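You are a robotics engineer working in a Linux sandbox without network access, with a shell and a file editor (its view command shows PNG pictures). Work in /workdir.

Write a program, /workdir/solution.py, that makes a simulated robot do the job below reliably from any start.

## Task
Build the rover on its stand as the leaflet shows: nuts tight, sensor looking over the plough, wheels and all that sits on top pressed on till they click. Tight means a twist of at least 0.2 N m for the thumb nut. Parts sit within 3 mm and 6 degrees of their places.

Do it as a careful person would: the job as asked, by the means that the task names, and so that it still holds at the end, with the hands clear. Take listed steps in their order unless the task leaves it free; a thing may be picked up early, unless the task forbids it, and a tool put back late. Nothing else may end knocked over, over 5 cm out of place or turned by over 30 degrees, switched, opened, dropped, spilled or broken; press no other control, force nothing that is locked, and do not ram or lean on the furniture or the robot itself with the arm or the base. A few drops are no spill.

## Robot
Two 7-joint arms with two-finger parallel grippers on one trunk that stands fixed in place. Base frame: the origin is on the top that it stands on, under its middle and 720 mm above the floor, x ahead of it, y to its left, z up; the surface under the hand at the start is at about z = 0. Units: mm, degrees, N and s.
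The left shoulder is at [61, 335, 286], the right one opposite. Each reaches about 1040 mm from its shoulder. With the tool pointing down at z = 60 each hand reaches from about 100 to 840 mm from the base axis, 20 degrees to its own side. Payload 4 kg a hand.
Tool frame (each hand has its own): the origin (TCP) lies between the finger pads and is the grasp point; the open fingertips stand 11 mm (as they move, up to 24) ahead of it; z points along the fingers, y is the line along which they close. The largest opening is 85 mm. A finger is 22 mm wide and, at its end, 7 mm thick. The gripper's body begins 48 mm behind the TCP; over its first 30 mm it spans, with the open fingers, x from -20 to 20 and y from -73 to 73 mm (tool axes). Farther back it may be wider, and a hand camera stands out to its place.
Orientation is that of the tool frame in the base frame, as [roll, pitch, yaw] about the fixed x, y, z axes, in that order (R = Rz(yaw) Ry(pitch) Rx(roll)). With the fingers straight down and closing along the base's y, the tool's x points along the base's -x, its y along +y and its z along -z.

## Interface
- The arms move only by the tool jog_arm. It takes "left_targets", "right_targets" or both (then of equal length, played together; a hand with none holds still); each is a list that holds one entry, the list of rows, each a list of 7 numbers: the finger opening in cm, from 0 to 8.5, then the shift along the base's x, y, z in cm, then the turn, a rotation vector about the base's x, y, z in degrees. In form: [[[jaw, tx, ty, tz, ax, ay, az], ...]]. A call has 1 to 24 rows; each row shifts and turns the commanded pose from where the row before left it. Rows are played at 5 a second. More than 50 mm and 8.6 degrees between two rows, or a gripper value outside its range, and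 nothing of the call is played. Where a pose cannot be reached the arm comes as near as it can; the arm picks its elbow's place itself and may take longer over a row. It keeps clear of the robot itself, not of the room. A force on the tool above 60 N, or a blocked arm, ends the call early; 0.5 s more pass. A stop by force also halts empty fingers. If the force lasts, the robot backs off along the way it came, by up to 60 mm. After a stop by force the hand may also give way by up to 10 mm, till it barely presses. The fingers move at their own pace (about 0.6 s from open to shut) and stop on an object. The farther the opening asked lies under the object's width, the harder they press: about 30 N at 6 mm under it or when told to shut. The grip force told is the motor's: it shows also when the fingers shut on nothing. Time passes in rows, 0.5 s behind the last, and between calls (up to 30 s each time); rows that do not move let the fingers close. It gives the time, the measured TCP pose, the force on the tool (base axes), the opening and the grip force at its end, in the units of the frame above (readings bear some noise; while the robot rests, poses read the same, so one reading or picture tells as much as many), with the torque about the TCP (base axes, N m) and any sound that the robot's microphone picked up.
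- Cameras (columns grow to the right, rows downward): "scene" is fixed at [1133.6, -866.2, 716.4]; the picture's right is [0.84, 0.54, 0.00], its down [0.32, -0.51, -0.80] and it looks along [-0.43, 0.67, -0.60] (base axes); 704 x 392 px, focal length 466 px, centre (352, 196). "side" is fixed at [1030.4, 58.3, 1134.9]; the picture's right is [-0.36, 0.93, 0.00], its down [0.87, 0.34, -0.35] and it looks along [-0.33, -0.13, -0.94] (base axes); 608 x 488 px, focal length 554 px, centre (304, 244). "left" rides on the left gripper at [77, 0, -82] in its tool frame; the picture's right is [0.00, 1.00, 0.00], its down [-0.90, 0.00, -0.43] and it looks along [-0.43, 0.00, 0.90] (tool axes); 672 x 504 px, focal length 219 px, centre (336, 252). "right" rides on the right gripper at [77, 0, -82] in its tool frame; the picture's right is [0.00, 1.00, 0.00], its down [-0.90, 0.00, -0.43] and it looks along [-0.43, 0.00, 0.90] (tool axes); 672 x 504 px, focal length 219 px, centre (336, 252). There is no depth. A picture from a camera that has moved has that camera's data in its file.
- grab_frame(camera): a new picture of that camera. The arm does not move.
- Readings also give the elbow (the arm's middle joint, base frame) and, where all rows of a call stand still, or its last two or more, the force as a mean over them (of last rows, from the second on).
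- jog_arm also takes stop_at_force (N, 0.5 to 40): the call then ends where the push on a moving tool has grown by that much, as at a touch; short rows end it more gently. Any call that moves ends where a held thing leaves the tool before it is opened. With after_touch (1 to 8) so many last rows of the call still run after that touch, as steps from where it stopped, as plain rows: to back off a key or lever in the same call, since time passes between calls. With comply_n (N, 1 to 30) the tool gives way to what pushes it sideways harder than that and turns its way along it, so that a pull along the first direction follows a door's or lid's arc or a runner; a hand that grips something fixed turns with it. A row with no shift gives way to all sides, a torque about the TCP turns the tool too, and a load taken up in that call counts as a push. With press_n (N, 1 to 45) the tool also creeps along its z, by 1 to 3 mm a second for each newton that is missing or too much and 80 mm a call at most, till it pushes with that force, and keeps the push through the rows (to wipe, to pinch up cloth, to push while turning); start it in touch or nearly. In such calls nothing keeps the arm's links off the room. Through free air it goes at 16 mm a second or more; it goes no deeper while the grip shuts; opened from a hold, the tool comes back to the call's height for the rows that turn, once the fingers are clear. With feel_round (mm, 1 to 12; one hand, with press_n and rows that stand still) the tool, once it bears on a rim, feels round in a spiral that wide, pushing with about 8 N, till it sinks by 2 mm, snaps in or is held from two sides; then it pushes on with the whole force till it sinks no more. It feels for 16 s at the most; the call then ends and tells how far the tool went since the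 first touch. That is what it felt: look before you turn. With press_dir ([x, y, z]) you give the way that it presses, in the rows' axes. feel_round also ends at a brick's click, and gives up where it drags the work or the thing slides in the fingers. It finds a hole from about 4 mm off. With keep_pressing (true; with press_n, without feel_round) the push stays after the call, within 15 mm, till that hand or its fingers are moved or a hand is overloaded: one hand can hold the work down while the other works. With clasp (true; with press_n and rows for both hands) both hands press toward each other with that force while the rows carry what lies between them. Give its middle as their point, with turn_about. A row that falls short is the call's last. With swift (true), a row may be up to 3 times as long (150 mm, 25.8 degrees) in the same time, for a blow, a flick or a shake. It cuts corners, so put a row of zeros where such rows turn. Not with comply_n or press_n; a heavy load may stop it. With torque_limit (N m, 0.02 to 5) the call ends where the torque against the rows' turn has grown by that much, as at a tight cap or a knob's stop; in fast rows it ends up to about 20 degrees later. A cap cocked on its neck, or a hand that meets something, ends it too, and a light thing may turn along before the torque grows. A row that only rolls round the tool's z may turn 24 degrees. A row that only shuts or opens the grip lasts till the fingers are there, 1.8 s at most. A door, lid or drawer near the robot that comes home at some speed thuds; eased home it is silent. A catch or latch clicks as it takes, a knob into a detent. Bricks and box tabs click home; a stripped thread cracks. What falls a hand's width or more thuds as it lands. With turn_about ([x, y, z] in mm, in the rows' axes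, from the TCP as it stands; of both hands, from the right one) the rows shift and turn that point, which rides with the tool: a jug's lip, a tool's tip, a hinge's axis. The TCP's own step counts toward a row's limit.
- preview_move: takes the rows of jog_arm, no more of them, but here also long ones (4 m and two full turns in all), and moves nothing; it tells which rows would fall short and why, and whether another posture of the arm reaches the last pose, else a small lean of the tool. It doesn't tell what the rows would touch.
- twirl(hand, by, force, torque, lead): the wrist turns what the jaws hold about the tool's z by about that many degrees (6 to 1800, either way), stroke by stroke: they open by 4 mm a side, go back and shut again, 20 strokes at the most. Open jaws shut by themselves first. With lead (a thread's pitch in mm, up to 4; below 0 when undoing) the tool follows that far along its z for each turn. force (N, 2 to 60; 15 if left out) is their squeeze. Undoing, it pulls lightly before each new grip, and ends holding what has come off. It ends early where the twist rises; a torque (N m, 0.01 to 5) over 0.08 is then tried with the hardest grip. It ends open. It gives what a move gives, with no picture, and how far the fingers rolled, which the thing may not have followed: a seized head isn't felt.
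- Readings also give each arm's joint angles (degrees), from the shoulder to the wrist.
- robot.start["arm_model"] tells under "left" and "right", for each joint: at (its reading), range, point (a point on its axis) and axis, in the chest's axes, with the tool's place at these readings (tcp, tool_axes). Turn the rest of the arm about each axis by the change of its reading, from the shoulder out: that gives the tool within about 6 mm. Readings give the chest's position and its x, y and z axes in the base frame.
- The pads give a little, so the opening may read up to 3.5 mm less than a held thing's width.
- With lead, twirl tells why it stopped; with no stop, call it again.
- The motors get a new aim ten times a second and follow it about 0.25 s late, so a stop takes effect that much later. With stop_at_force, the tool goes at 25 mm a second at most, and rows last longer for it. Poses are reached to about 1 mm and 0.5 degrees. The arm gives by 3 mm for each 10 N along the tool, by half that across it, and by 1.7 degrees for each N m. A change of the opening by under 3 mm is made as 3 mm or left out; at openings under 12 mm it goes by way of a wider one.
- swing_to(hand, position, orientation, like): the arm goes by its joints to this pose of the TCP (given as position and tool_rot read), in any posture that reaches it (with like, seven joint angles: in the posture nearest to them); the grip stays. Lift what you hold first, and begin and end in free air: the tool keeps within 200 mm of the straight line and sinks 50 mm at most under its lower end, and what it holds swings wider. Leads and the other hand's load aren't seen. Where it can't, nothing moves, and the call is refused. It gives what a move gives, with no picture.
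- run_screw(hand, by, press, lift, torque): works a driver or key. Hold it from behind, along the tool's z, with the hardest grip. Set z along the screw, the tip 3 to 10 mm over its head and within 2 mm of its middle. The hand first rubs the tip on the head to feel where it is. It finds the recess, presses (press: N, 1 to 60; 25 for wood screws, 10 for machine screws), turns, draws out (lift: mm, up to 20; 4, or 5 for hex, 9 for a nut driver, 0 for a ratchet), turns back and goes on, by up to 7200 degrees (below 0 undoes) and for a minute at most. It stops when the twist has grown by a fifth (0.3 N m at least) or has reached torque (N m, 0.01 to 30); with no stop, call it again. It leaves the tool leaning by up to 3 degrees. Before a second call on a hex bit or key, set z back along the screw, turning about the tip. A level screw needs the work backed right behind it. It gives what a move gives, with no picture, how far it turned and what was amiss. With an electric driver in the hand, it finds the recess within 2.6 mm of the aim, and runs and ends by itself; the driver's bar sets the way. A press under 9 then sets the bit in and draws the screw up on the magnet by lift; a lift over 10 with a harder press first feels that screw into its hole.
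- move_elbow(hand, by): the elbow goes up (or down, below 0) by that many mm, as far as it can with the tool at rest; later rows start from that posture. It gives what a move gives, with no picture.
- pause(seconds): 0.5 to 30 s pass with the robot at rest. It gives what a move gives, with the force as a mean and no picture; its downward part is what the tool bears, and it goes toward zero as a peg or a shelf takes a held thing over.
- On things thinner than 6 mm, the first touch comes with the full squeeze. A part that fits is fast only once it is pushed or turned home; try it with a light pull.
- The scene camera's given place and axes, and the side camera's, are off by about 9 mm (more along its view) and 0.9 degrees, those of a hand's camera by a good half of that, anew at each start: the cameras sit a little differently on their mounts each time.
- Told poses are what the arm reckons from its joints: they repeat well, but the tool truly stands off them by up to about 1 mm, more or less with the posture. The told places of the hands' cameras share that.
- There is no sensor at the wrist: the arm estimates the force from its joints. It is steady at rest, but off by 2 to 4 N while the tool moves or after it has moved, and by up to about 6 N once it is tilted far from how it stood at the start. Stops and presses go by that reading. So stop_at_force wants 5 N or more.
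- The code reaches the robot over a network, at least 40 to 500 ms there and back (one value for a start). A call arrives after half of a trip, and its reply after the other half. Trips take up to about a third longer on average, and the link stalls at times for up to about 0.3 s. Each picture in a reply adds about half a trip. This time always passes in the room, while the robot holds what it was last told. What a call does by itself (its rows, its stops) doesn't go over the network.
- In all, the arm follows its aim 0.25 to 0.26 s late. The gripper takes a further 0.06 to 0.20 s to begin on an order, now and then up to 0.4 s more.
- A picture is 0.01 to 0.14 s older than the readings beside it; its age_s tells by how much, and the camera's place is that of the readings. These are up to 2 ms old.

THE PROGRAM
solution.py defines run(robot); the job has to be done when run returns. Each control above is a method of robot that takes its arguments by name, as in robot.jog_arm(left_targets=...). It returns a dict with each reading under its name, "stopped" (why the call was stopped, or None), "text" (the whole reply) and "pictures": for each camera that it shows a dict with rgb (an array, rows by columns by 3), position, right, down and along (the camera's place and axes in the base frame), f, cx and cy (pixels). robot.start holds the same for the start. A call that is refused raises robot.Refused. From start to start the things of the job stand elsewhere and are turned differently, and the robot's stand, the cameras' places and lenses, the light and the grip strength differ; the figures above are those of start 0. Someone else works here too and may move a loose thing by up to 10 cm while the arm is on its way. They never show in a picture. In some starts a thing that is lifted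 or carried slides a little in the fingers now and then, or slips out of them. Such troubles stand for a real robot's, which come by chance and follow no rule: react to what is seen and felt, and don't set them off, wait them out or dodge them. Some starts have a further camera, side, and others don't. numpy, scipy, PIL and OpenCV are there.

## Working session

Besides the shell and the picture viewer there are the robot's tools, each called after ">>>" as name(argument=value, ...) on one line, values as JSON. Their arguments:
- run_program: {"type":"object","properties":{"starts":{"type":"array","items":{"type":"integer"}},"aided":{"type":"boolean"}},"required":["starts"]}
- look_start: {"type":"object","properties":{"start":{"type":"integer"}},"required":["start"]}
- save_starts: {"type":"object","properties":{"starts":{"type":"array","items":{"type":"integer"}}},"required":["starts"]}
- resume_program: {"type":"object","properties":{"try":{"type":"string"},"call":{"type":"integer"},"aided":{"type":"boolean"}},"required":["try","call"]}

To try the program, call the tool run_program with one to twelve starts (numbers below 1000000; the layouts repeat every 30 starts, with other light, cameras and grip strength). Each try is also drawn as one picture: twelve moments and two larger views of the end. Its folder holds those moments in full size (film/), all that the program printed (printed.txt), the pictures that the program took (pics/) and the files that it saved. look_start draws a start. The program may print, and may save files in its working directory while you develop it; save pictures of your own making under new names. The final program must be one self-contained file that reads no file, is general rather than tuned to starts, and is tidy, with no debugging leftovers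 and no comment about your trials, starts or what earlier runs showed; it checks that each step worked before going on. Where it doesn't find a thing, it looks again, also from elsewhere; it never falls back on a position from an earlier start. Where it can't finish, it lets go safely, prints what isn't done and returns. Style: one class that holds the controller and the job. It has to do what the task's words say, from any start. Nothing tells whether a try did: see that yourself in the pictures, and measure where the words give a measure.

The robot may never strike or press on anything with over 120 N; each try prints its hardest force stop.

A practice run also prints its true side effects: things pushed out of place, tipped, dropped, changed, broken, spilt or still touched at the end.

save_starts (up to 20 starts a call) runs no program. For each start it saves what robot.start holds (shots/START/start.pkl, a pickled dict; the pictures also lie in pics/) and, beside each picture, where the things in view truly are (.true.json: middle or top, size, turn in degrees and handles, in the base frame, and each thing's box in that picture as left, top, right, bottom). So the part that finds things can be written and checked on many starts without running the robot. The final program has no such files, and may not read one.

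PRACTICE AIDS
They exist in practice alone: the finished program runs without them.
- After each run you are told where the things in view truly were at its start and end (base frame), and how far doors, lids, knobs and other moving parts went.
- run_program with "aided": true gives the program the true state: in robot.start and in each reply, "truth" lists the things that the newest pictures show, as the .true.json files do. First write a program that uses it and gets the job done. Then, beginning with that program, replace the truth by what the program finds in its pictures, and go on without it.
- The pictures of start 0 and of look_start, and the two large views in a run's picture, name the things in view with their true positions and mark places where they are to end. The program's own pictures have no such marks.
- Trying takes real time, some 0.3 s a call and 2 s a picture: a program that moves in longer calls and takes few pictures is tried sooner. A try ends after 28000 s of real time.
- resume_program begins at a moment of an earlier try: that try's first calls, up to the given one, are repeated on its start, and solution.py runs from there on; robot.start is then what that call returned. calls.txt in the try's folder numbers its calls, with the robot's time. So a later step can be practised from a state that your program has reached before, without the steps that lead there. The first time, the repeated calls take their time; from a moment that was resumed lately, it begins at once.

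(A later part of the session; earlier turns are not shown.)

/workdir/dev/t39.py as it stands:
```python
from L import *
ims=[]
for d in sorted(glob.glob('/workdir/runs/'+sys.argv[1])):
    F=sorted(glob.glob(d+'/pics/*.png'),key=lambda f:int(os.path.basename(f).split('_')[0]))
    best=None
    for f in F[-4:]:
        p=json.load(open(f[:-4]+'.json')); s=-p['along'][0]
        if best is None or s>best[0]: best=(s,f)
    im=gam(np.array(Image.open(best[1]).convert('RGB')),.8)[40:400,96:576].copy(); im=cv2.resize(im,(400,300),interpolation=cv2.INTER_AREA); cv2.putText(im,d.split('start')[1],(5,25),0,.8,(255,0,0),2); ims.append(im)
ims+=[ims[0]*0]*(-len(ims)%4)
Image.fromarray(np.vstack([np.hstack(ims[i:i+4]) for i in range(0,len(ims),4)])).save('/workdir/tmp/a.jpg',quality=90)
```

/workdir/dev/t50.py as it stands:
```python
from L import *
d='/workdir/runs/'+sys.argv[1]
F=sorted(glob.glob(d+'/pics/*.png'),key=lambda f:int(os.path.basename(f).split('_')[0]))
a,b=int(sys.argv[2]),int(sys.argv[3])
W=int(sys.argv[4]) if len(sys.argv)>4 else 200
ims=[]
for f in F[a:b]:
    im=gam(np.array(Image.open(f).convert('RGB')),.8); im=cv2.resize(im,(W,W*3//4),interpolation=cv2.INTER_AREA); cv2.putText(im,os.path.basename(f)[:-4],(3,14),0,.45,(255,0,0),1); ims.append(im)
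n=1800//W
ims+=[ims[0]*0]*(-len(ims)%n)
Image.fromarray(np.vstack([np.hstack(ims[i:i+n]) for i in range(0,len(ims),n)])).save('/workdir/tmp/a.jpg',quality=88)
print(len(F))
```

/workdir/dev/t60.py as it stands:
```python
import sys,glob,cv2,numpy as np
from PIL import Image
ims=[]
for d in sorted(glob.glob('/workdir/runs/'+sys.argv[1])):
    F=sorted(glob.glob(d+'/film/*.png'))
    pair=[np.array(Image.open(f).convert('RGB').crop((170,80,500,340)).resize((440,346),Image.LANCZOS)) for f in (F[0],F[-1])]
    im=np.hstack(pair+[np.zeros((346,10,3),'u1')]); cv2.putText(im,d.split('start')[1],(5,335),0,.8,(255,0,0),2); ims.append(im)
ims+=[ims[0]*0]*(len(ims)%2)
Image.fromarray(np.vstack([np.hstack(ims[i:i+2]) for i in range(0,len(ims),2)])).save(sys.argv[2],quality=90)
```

View /workdir/tmp/a.jpg

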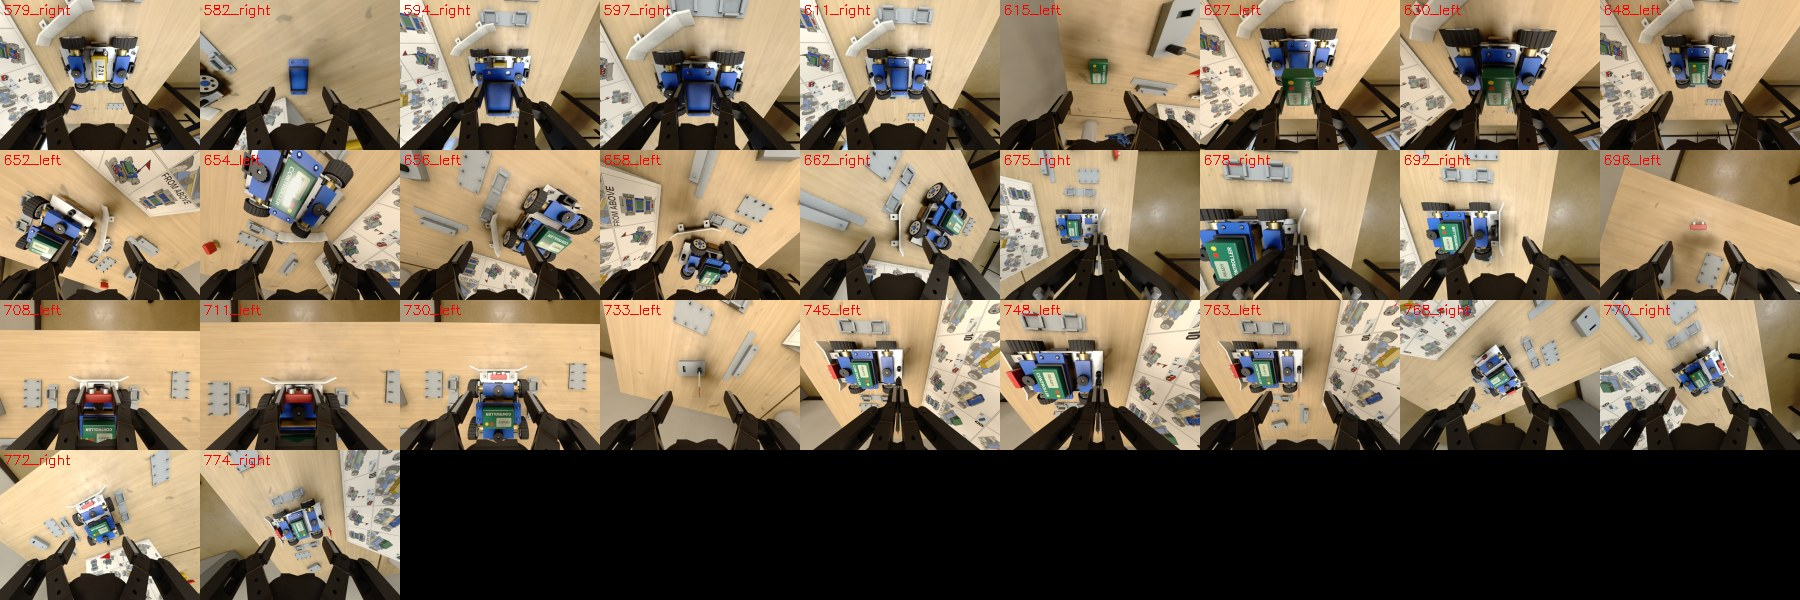

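>>> run_program(starts=[136,147,149,150,153,162])

```text
start 136: the program ran to its end; ended at 1550 s after 739 calls; force stops 0; side effects: none; picture: runs/056_start136/film.png
truly, at the start (base frame, mm): drive motor middle [712.0, -421.0, 16.0], turned -107.0 degrees; drive motor middle [655.0, -403.0, 16.0], turned -107.0 degrees; motor clamp middle [636.0, -559.0, 9.0], turned 16.0 degrees; drive motor middle [658.0, 105.0, 16.0], turned -91.0 degrees; drive motor middle [598.0, 106.0, 16.0], turned -91.0 degrees; motor clamp middle [798.0, -111.0, 9.0], turned -129.0 degrees; rover battery middle [752.0, -538.0, 13.0], turned 122.0 degrees; thumb nut middle [464.0, -35.0, 8.0], turned 74.0 degrees; thumb nut middle [708.0, 65.0, 8.0], turned 91.0 degrees; rover wheel middle [652.0, -281.0, 33.0], turned 107.0 degrees; rover wheel middle [626.0, -19.0, 33.0], turned 91.0 degrees; rover wheel middle [562.0, -308.0, 33.0], turned 107.0 degrees; rover wheel middle [532.0, -19.0, 33.0], turned 91.0 degrees; deck middle [449.0, -489.0, 8.0], turned -104.0 degrees; controller middle [748.0, 213.0, 12.0], turned -136.0 degrees; plough middle [429.0, 204.0, 17.0], turned 55.0 degrees
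truly, at the end (base frame, mm): drive motor middle [529.0, -191.0, 42.0], turned 15.0 degrees; drive motor middle [653.0, -191.0, 42.0], turned -82.0 degrees; motor clamp middle [530.0, -149.0, 54.0], turned 90.0 degrees; drive motor middle [654.0, -109.0, 42.0], turned 91.0 degrees; drive motor middle [529.0, -108.0, 42.0], turned 9.0 degrees; motor clamp middle [654.0, -151.0, 54.0], turned -90.0 degrees; rover battery middle [592.0, -150.0, 43.0], turned 90.0 degrees; thumb nut middle [529.0, -150.0, 70.0], turned 46.0 degrees; thumb nut middle [653.0, -150.0, 70.0], turned -29.0 degrees; rover wheel middle [653.0, -224.0, 42.0], turned -180.0 degrees; rover wheel middle [654.0, -76.0, 42.0], turned 167.0 degrees; rover wheel middle [529.0, -224.0, 42.0], turned 180.0 degrees; rover wheel middle [530.0, -75.0, 42.0], turned 0.0 degrees; deck middle [591.0, -150.0, 74.0], turned -90.0 degrees; controller middle [591.0, -150.0, 84.0], turned 90.0 degrees; plough middle [702.0, -150.0, 37.0], turned 90.0 degrees
Trying again: the sensor isn't where it was.
The rover is built.

start 147: the program ran to its end; ended at 1495 s after 646 calls; force stops 0; side effects: none; picture: runs/056_start147/film.png
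truly, at the start (base frame, mm): drive motor middle [813.0, -368.0, 16.0], turned -90.0 degrees; drive motor middle [753.0, -368.0, 16.0], turned -90.0 degrees; motor clamp middle [454.0, -456.0, 9.0], turned -86.0 degrees; drive motor middle [618.0, 85.0, 16.0], turned -97.0 degrees; drive motor middle [559.0, 92.0, 16.0], turned -97.0 degrees; motor clamp middle [833.0, 149.0, 9.0], turned 84.0 degrees; rover battery middle [325.0, -520.0, 13.0], turned -145.0 degrees; thumb nut middle [477.0, -75.0, 8.0], turned 62.0 degrees; thumb nut middle [439.0, -317.0, 8.0], turned -81.0 degrees; rover wheel middle [629.0, -372.0, 33.0], turned 83.0 degrees; rover wheel middle [747.0, -22.0, 33.0], turned 98.0 degrees; rover wheel middle [536.0, -361.0, 33.0], turned 83.0 degrees; rover wheel middle [654.0, -35.0, 33.0], turned 98.0 degrees; deck middle [655.0, -539.0, 8.0], turned -122.0 degrees; controller middle [749.0, 65.0, 12.0], turned 165.0 degrees; plough middle [459.0, 190.0, 14.0], turned -71.0 degrees
truly, at the end (base frame, mm): drive motor middle [654.0, -241.0, 42.0], turned 0.0 degrees; drive motor middle [530.0, -241.0, 42.0], turned 0.0 degrees; motor clamp middle [530.0, -200.0, 54.0], turned -90.0 degrees; drive motor middle [530.0, -158.0, 42.0], turned 24.0 degrees; drive motor middle [654.0, -158.0, 42.0], turned 39.0 degrees; motor clamp middle [654.0, -199.0, 54.0], turned 90.0 degrees; rover battery middle [591.0, -200.0, 43.0], turned -90.0 degrees; thumb nut middle [530.0, -200.0, 70.0], turned 6.0 degrees; thumb nut middle [654.0, -200.0, 70.0], turned -112.0 degrees; rover wheel middle [654.0, -274.0, 42.0], turned -180.0 degrees; rover wheel middle [530.0, -125.0, 42.0], turned -180.0 degrees; rover wheel middle [530.0, -274.0, 42.0], turned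 -180.0 degrees; rover wheel middle [654.0, -126.0, 42.0], turned 0.0 degrees; deck middle [592.0, -200.0, 74.0], turned -90.0 degrees; controller middle [592.0, -200.0, 84.0], turned 90.0 degrees; plough middle [702.0, -200.0, 37.0], turned 90.0 degrees
Trying again: the plough slipped out of the fingers.
The rover is built.

start 149: the program ran to its end; ended at 1650 s after 722 calls; force stops 0; side effects: none; picture: runs/056_start149/film.png
truly, at the start (base frame, mm): drive motor middle [681.0, -402.0, 16.0], turned -91.0 degrees; drive motor middle [621.0, -401.0, 16.0], turned -91.0 degrees; motor clamp middle [635.0, -551.0, 9.0], turned 169.0 degrees; drive motor middle [752.0, 135.0, 16.0], turned -81.0 degrees; drive motor middle [693.0, 126.0, 16.0], turned -81.0 degrees; motor clamp middle [857.0, 82.0, 9.0], turned -32.0 degrees; rover battery middle [778.0, -409.0, 13.0], turned -110.0 degrees; thumb nut middle [515.0, -259.0, 8.0], turned -101.0 degrees; thumb nut middle [518.0, -319.0, 8.0], turned 79.0 degrees; rover wheel middle [843.0, -247.0, 33.0], turned 91.0 degrees; rover wheel middle [625.0, -11.0, 33.0], turned 92.0 degrees; rover wheel middle [749.0, -249.0, 33.0], turned 91.0 degrees; rover wheel middle [531.0, -14.0, 33.0], turned 92.0 degrees; deck middle [430.0, -415.0, 8.0], turned 176.0 degrees; controller middle [750.0, 24.0, 12.0], turned -22.0 degrees; plough middle [471.0, 221.0, 17.0], turned -146.0 degrees
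truly, at the end (base frame, mm): drive motor middle [703.0, -192.0, 42.0], turned 97.0 degrees; drive motor middle [579.0, -191.0, 42.0], turned 77.0 degrees; motor clamp middle [579.0, -149.0, 54.0], turned -90.0 degrees; drive motor middle [704.0, -109.0, 42.0], turned -1.0 degrees; drive motor middle [580.0, -108.0, 42.0], turned 177.0 degrees; motor clamp middle [703.0, -151.0, 54.0], turned -91.0 degrees; rover battery middle [641.0, -151.0, 43.0], turned -91.0 degrees; thumb nut middle [579.0, -150.0, 70.0], turned -101.0 degrees; thumb nut middle [703.0, -151.0, 70.0], turned 113.0 degrees; rover wheel middle [704.0, -76.0, 42.0], turned 179.0 degrees; rover wheel middle [581.0, -76.0, 42.0], turned 179.0 degrees; rover wheel middle [703.0, -225.0, 42.0], turned -1.0 degrees; rover wheel middle [578.0, -224.0, 42.0], turned -3.0 degrees; deck middle [641.0, -150.0, 74.0], turned -91.0 degrees; controller middle [641.0, -150.0, 84.0], turned -91.0 degrees; plough middle [751.0, -151.0, 37.0], turned 89.0 degrees
Trying again: the fingers missed the clamp.
The rover is built.

start 150: the program ran to its end; ended at 1556 s after 685 calls; force stops 0; side effects: none; picture: runs/056_start150/film.png
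truly, at the start (base frame, mm): drive motor middle [676.0, -426.0, 16.0], turned -91.0 degrees; drive motor middle [616.0, -424.0, 16.0], turned -91.0 degrees; motor clamp middle [557.0, -326.0, 9.0], turned -8.0 degrees; drive motor middle [749.0, 113.0, 16.0], turned -95.0 degrees; drive motor middle [690.0, 118.0, 16.0], turned -95.0 degrees; motor clamp middle [598.0, 101.0, 9.0], turned -171.0 degrees; rover battery middle [625.0, -567.0, 13.0], turned 72.0 degrees; thumb nut middle [587.0, -259.0, 8.0], turned -123.0 degrees; thumb nut middle [580.0, -46.0, 8.0], turned 69.0 degrees; rover wheel middle [795.0, -345.0, 33.0], turned 88.0 degrees; rover wheel middle [747.0, 2.0, 33.0], turned 95.0 degrees; rover wheel middle [701.0, -343.0, 33.0], turned 88.0 degrees; rover wheel middle [653.0, -6.0, 33.0], turned 95.0 degrees; deck middle [458.0, -431.0, 8.0], turned -161.0 degrees; controller middle [847.0, -53.0, 12.0], turned 21.0 degrees; plough middle [471.0, 300.0, 14.0], turned -40.0 degrees
truly, at the end (base frame, mm): drive motor middle [703.0, -191.0, 42.0], turned -120.0 degrees; drive motor middle [579.0, -191.0, 42.0], turned 160.0 degrees; motor clamp middle [579.0, -149.0, 54.0], turned 90.0 degrees; drive motor middle [703.0, -109.0, 42.0], turned -180.0 degrees; drive motor middle [579.0, -108.0, 42.0], turned 17.0 degrees; motor clamp middle [703.0, -150.0, 54.0], turned 90.0 degrees; rover battery middle [641.0, -151.0, 43.0], turned 90.0 degrees; thumb nut middle [703.0, -150.0, 70.0], turned -155.0 degrees; thumb nut middle [579.0, -150.0, 70.0], turned 40.0 degrees; rover wheel middle [579.0, -224.0, 42.0], turned 0.0 degrees; rover wheel middle [703.0, -76.0, 42.0], turned -180.0 degrees; rover wheel middle [703.0, -224.0, 42.0],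 turned -180.0 degrees; rover wheel middle [579.0, -75.0, 42.0], turned 0.0 degrees; deck middle [641.0, -150.0, 74.0], turned -90.0 degrees; controller middle [641.0, -150.0, 84.0], turned -90.0 degrees; plough middle [751.0, -150.0, 37.0], turned 90.0 degrees
Trying again: the right hand felt something in its way.
The rover is built.

start 153: the program ran to its end; ended at 1481 s after 709 calls; force stops 0; side effects: none; picture: runs/056_start153/film.png
truly, at the start (base frame, mm): drive motor middle [814.0, -440.0, 16.0], turned -104.0 degrees; drive motor middle [756.0, -425.0, 16.0], turned -104.0 degrees; motor clamp middle [618.0, -507.0, 9.0], turned 98.0 degrees; drive motor middle [700.0, 57.0, 16.0], turned -84.0 degrees; drive motor middle [640.0, 51.0, 16.0], turned -84.0 degrees; motor clamp middle [782.0, 39.0, 9.0], turned 113.0 degrees; rover battery middle [480.0, -334.0, 13.0], turned -139.0 degrees; thumb nut middle [499.0, -498.0, 8.0], turned 145.0 degrees; thumb nut middle [442.0, -161.0, 8.0], turned -113.0 degrees; rover wheel middle [680.0, -360.0, 33.0], turned 94.0 degrees; rover wheel middle [674.0, -61.0, 33.0], turned 80.0 degrees; rover wheel middle [586.0, -367.0, 33.0], turned 94.0 degrees; rover wheel middle [581.0, -45.0, 33.0], turned 80.0 degrees; deck middle [367.0, -517.0, 8.0], turned -122.0 degrees; controller middle [797.0, -114.0, 12.0], turned -77.0 degrees; plough middle [510.0, 125.0, 21.0], turned 91.0 degrees
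truly, at the end (base frame, mm): drive motor middle [653.0, -242.0, 42.0], turned -1.0 degrees; drive motor middle [528.0, -241.0, 42.0], turned -1.0 degrees; motor clamp middle [529.0, -199.0, 54.0], turned 89.0 degrees; drive motor middle [654.0, -159.0, 42.0], turned 179.0 degrees; drive motor middle [530.0, -158.0, 42.0], turned 171.0 degrees; motor clamp middle [653.0, -201.0, 54.0], turned 89.0 degrees; rover battery middle [591.0, -200.0, 43.0], turned 89.0 degrees; thumb nut middle [653.0, -201.0, 70.0], turned 119.0 degrees; thumb nut middle [529.0, -199.0, 70.0], turned -142.0 degrees; rover wheel middle [652.0, -275.0, 42.0], turned 179.0 degrees; rover wheel middle [530.0, -125.0, 42.0], turned -1.0 degrees; rover wheel middle [528.0, -274.0, 42.0], turned 179.0 degrees; rover wheel middle [654.0, -127.0, 42.0], turned -1.0 degrees; deck middle [591.0, -200.0, 74.0], turned -91.0 degrees; controller middle [591.0, -200.0, 84.0], turned -91.0 degrees; plough middle [701.0, -202.0, 37.0], turned 89.0 degrees
Trying again: the wheel isn't where it was.
Trying again: the controller isn't where it was.
The rover is built.

start 162: the program ran to its end; ended at 1817 s after 808 calls; force stops 0; side effects: none; picture: runs/056_start162/film.png
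truly, at the start (base frame, mm): drive motor middle [619.0, -467.0, 16.0], turned -104.0 degrees; drive motor middle [560.0, -452.0, 16.0], turned -104.0 degrees; motor clamp middle [796.0, -292.0, 9.0], turned -48.0 degrees; drive motor middle [810.0, 148.0, 16.0], turned -68.0 degrees; drive motor middle [754.0, 126.0, 16.0], turned -68.0 degrees; motor clamp middle [422.0, 173.0, 9.0], turned -102.0 degrees; rover battery middle [769.0, -498.0, 13.0], turned 154.0 degrees; thumb nut middle [726.0, -63.0, 8.0], turned 158.0 degrees; thumb nut middle [512.0, 315.0, 8.0], turned -48.0 degrees; rover wheel middle [613.0, -330.0, 33.0], turned 84.0 degrees; rover wheel middle [749.0, -4.0, 33.0], turned 92.0 degrees; rover wheel middle [519.0, -321.0, 33.0], turned 84.0 degrees; rover wheel middle [655.0, -7.0, 33.0], turned 92.0 degrees; deck middle [403.0, -471.0, 8.0], turned 52.0 degrees; controller middle [857.0, 292.0, 12.0], turned -36.0 degrees; plough middle [522.0, 143.0, 21.0], turned 91.0 degrees
truly, at the end (base frame, mm): drive motor middle [704.0, -191.0, 42.0], turned 86.0 degrees; drive motor middle [579.0, -192.0, 42.0], turned 72.0 degrees; motor clamp middle [704.0, -149.0, 54.0], turned 90.0 degrees; drive motor middle [703.0, -108.0, 42.0], turned -180.0 degrees; drive motor middle [579.0, -109.0, 42.0], turned 140.0 degrees; motor clamp middle [580.0, -150.0, 54.0], turned -89.0 degrees; rover battery middle [641.0, -149.0, 43.0], turned 90.0 degrees; thumb nut middle [579.0, -150.0, 70.0], turned 70.0 degrees; thumb nut middle [703.0, -149.0, 70.0], turned -104.0 degrees; rover wheel middle [704.0, -224.0, 42.0], turned 0.0 degrees; rover wheel middle [703.0, -75.0, 42.0], turned -180.0 degrees; rover wheel middle [579.0, -224.0, 42.0],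 turned 0.0 degrees; rover wheel middle [579.0, -76.0, 42.0], turned -179.0 degrees; deck middle [641.0, -150.0, 74.0], turned 91.0 degrees; controller middle [641.0, -150.0, 84.0], turned -89.0 degrees; plough middle [752.0, -149.0, 37.0], turned 91.0 degrees
Trying again: the motor isn't where it was.
Trying again: the fingers missed the clamp.
Trying again: the clamp slipped out of the fingers.
Trying again: the battery slipped out of the fingers.
Trying again: the sensor isn't where it was.
The rover is built.
```

```bash
cd /workdir && python dev/t60.py '056*' tmp/b.jpg && cd dev && python t50.py 055_start157 69 87 200 && cp ../tmp/a.jpg ../tmp/c.jpg && python t50.py 056_start150 14 122 150 && cp ../tmp/a.jpg ../tmp/d.jpg && python t39.py '056*'
```

```text
115
113
```

View /workdir/tmp/a.jpg

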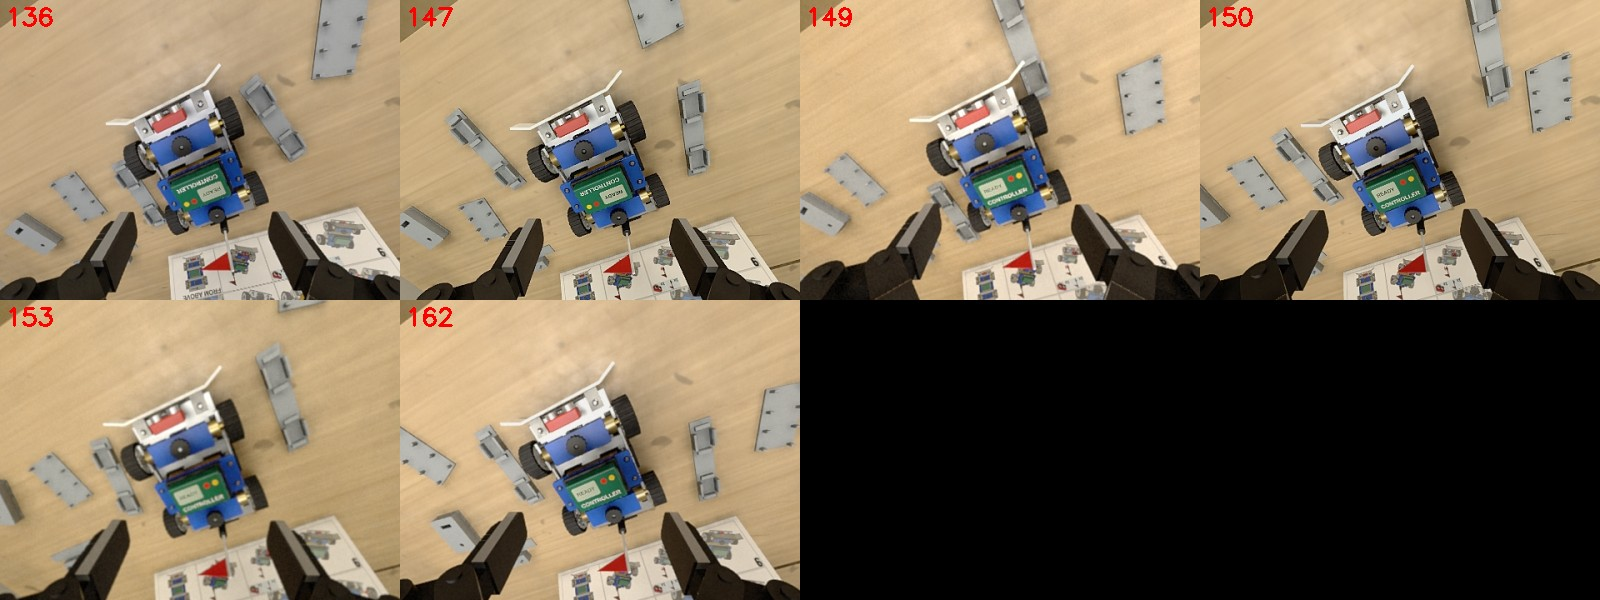

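View /workdir/tmp/b.jpg

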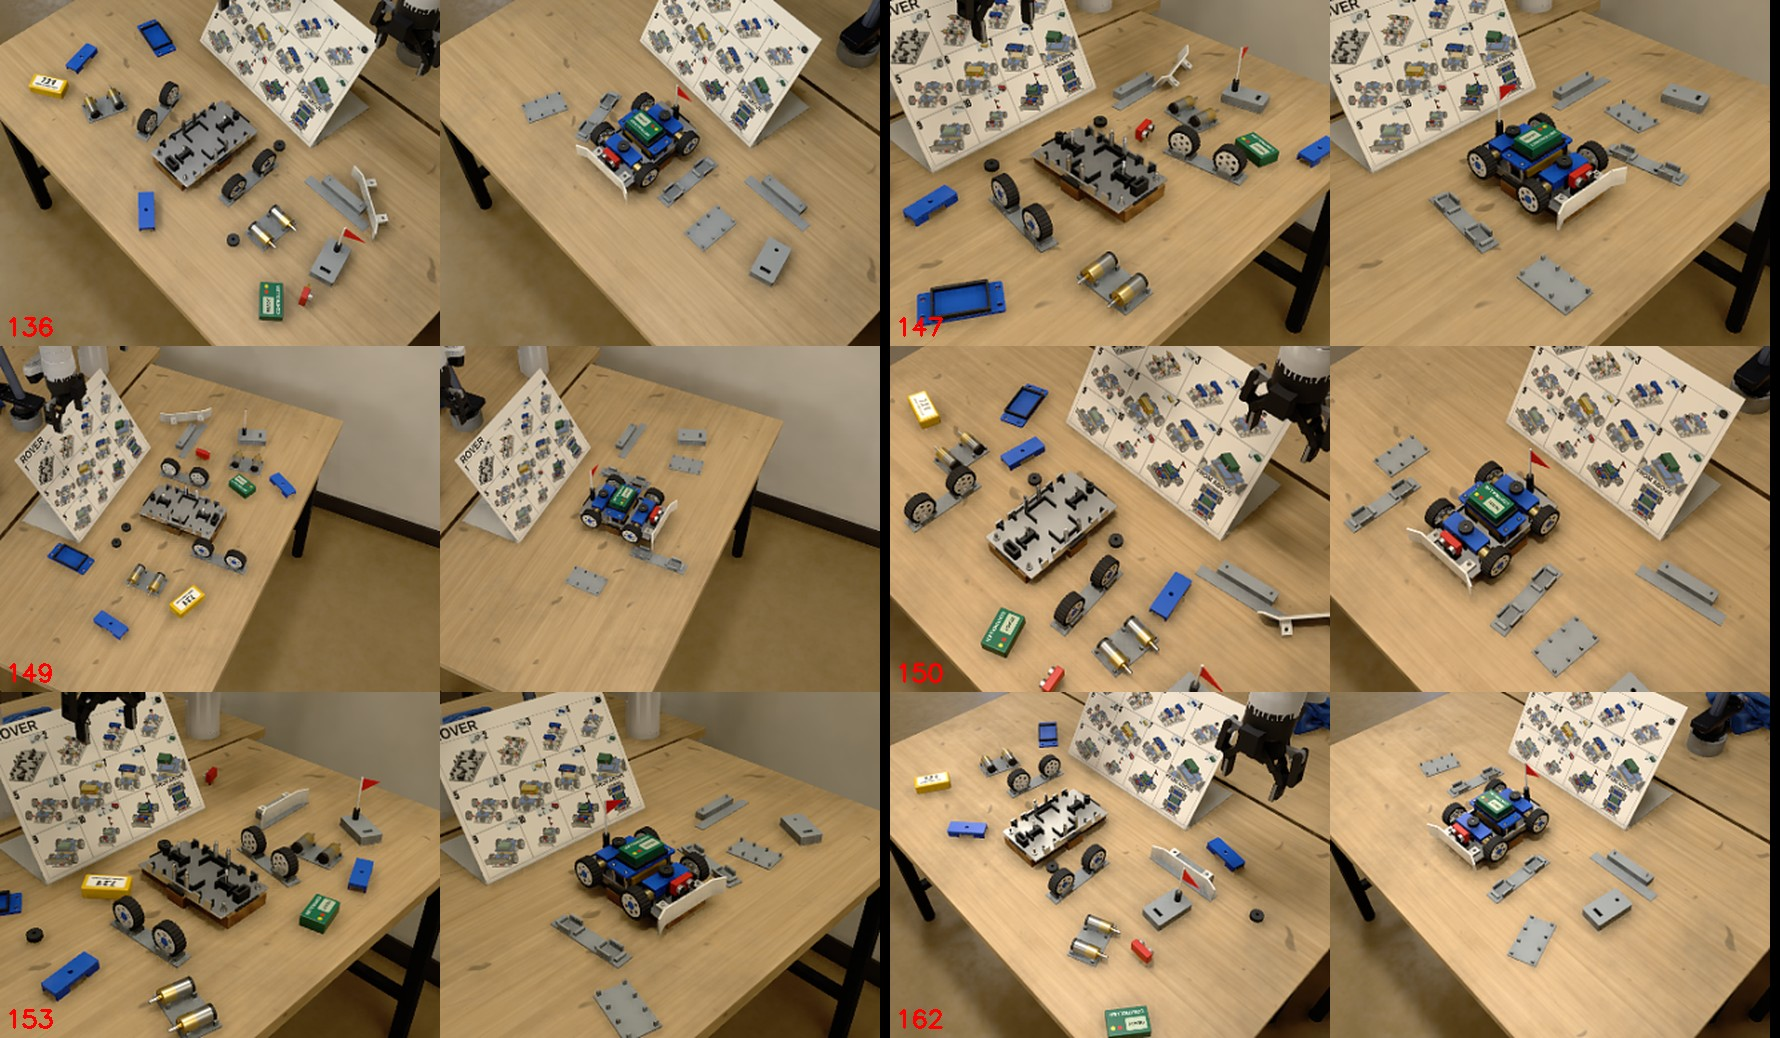

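View /workdir/tmp/c.jpg

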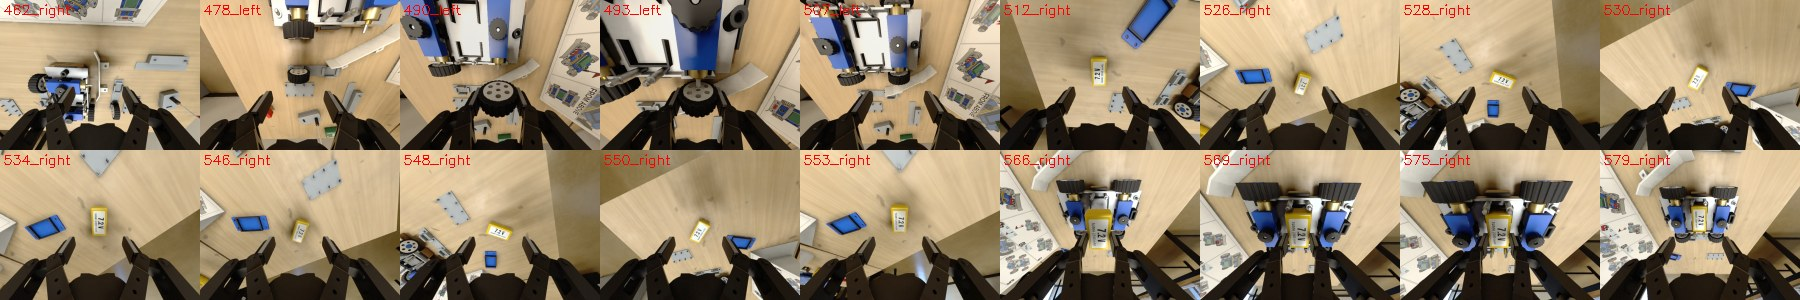

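View /workdir/tmp/d.jpg

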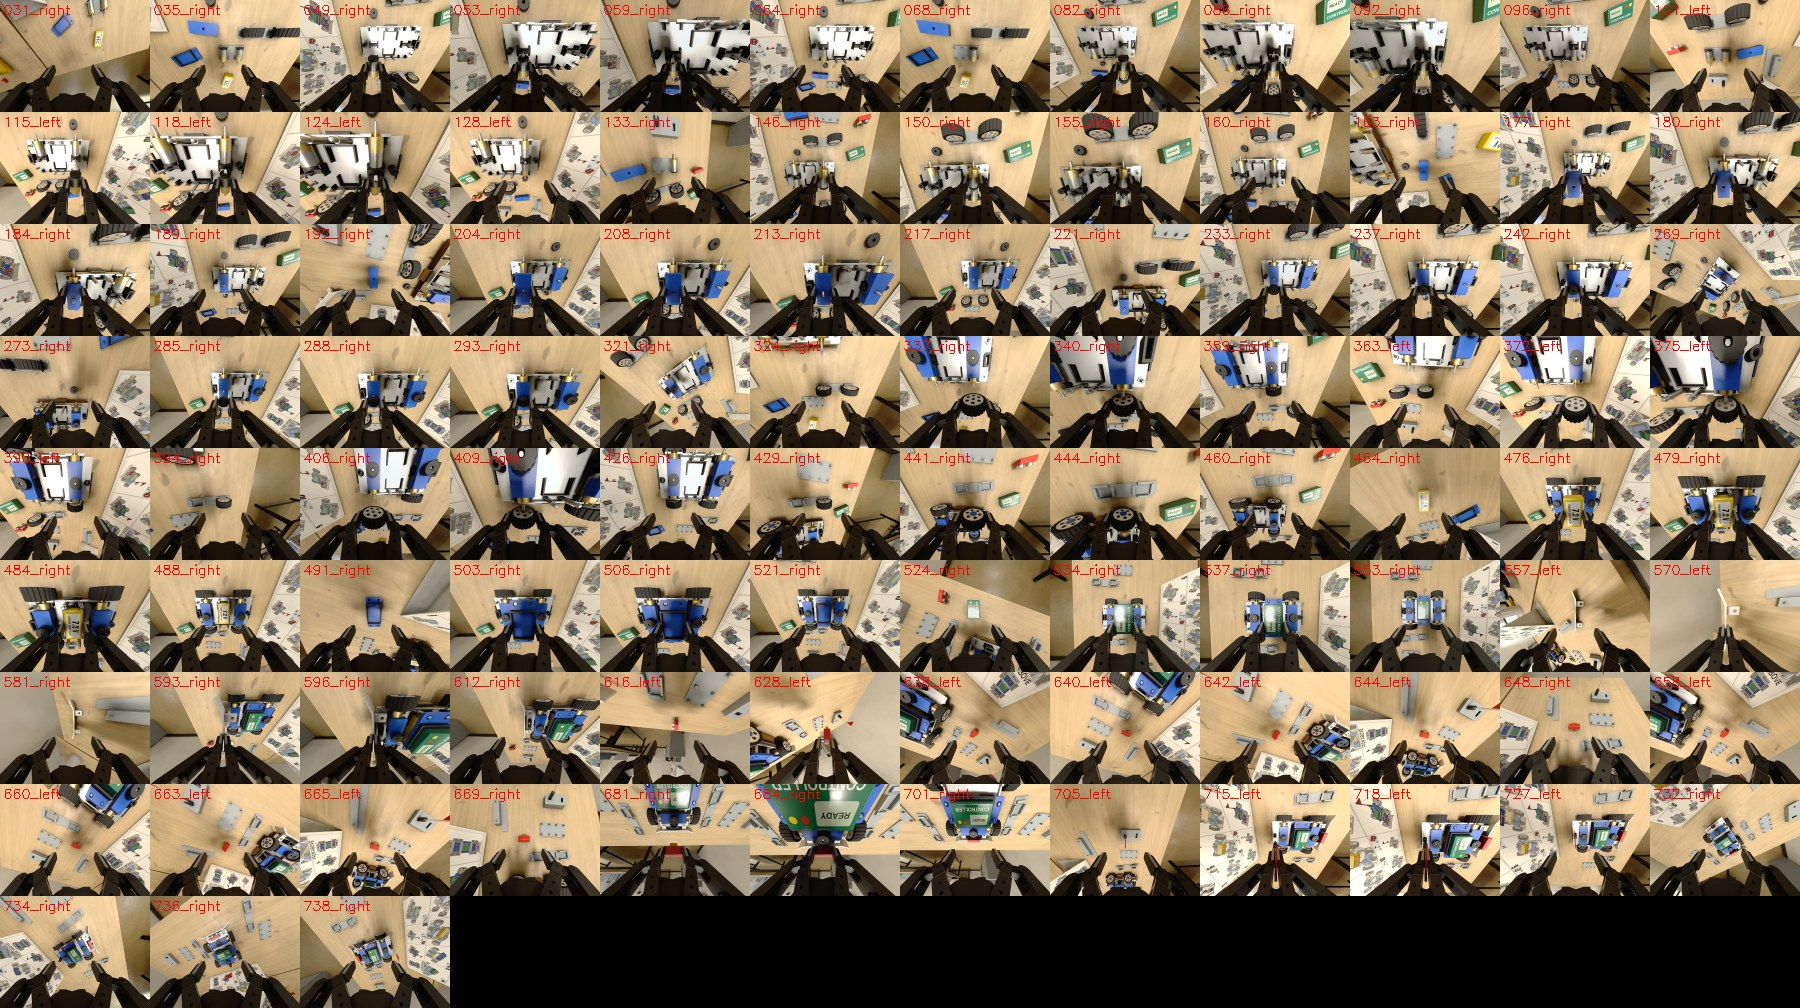

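```bash
cd /workdir && cmp solution.py runs/056_start162/solution.py && cmp solution.py runs/055_start134/solution.py && echo "final file = tested file" && python dev/lint.py && grep -n "^import\|^from\|^class " solution.py
```

```text
final file = tested file
2067 lines
7:from contextlib import suppress
8:from functools import lru_cache
9:from itertools import product
10:from types import SimpleNamespace as Record
12:import cv2
13:import numpy as np
14:from numpy.linalg import inv, norm
15:from scipy.optimize import least_squares
16:from scipy.spatial.distance import cdist
17:from scipy.spatial.transform import Rotation
1230:class RoverBuilder:
```

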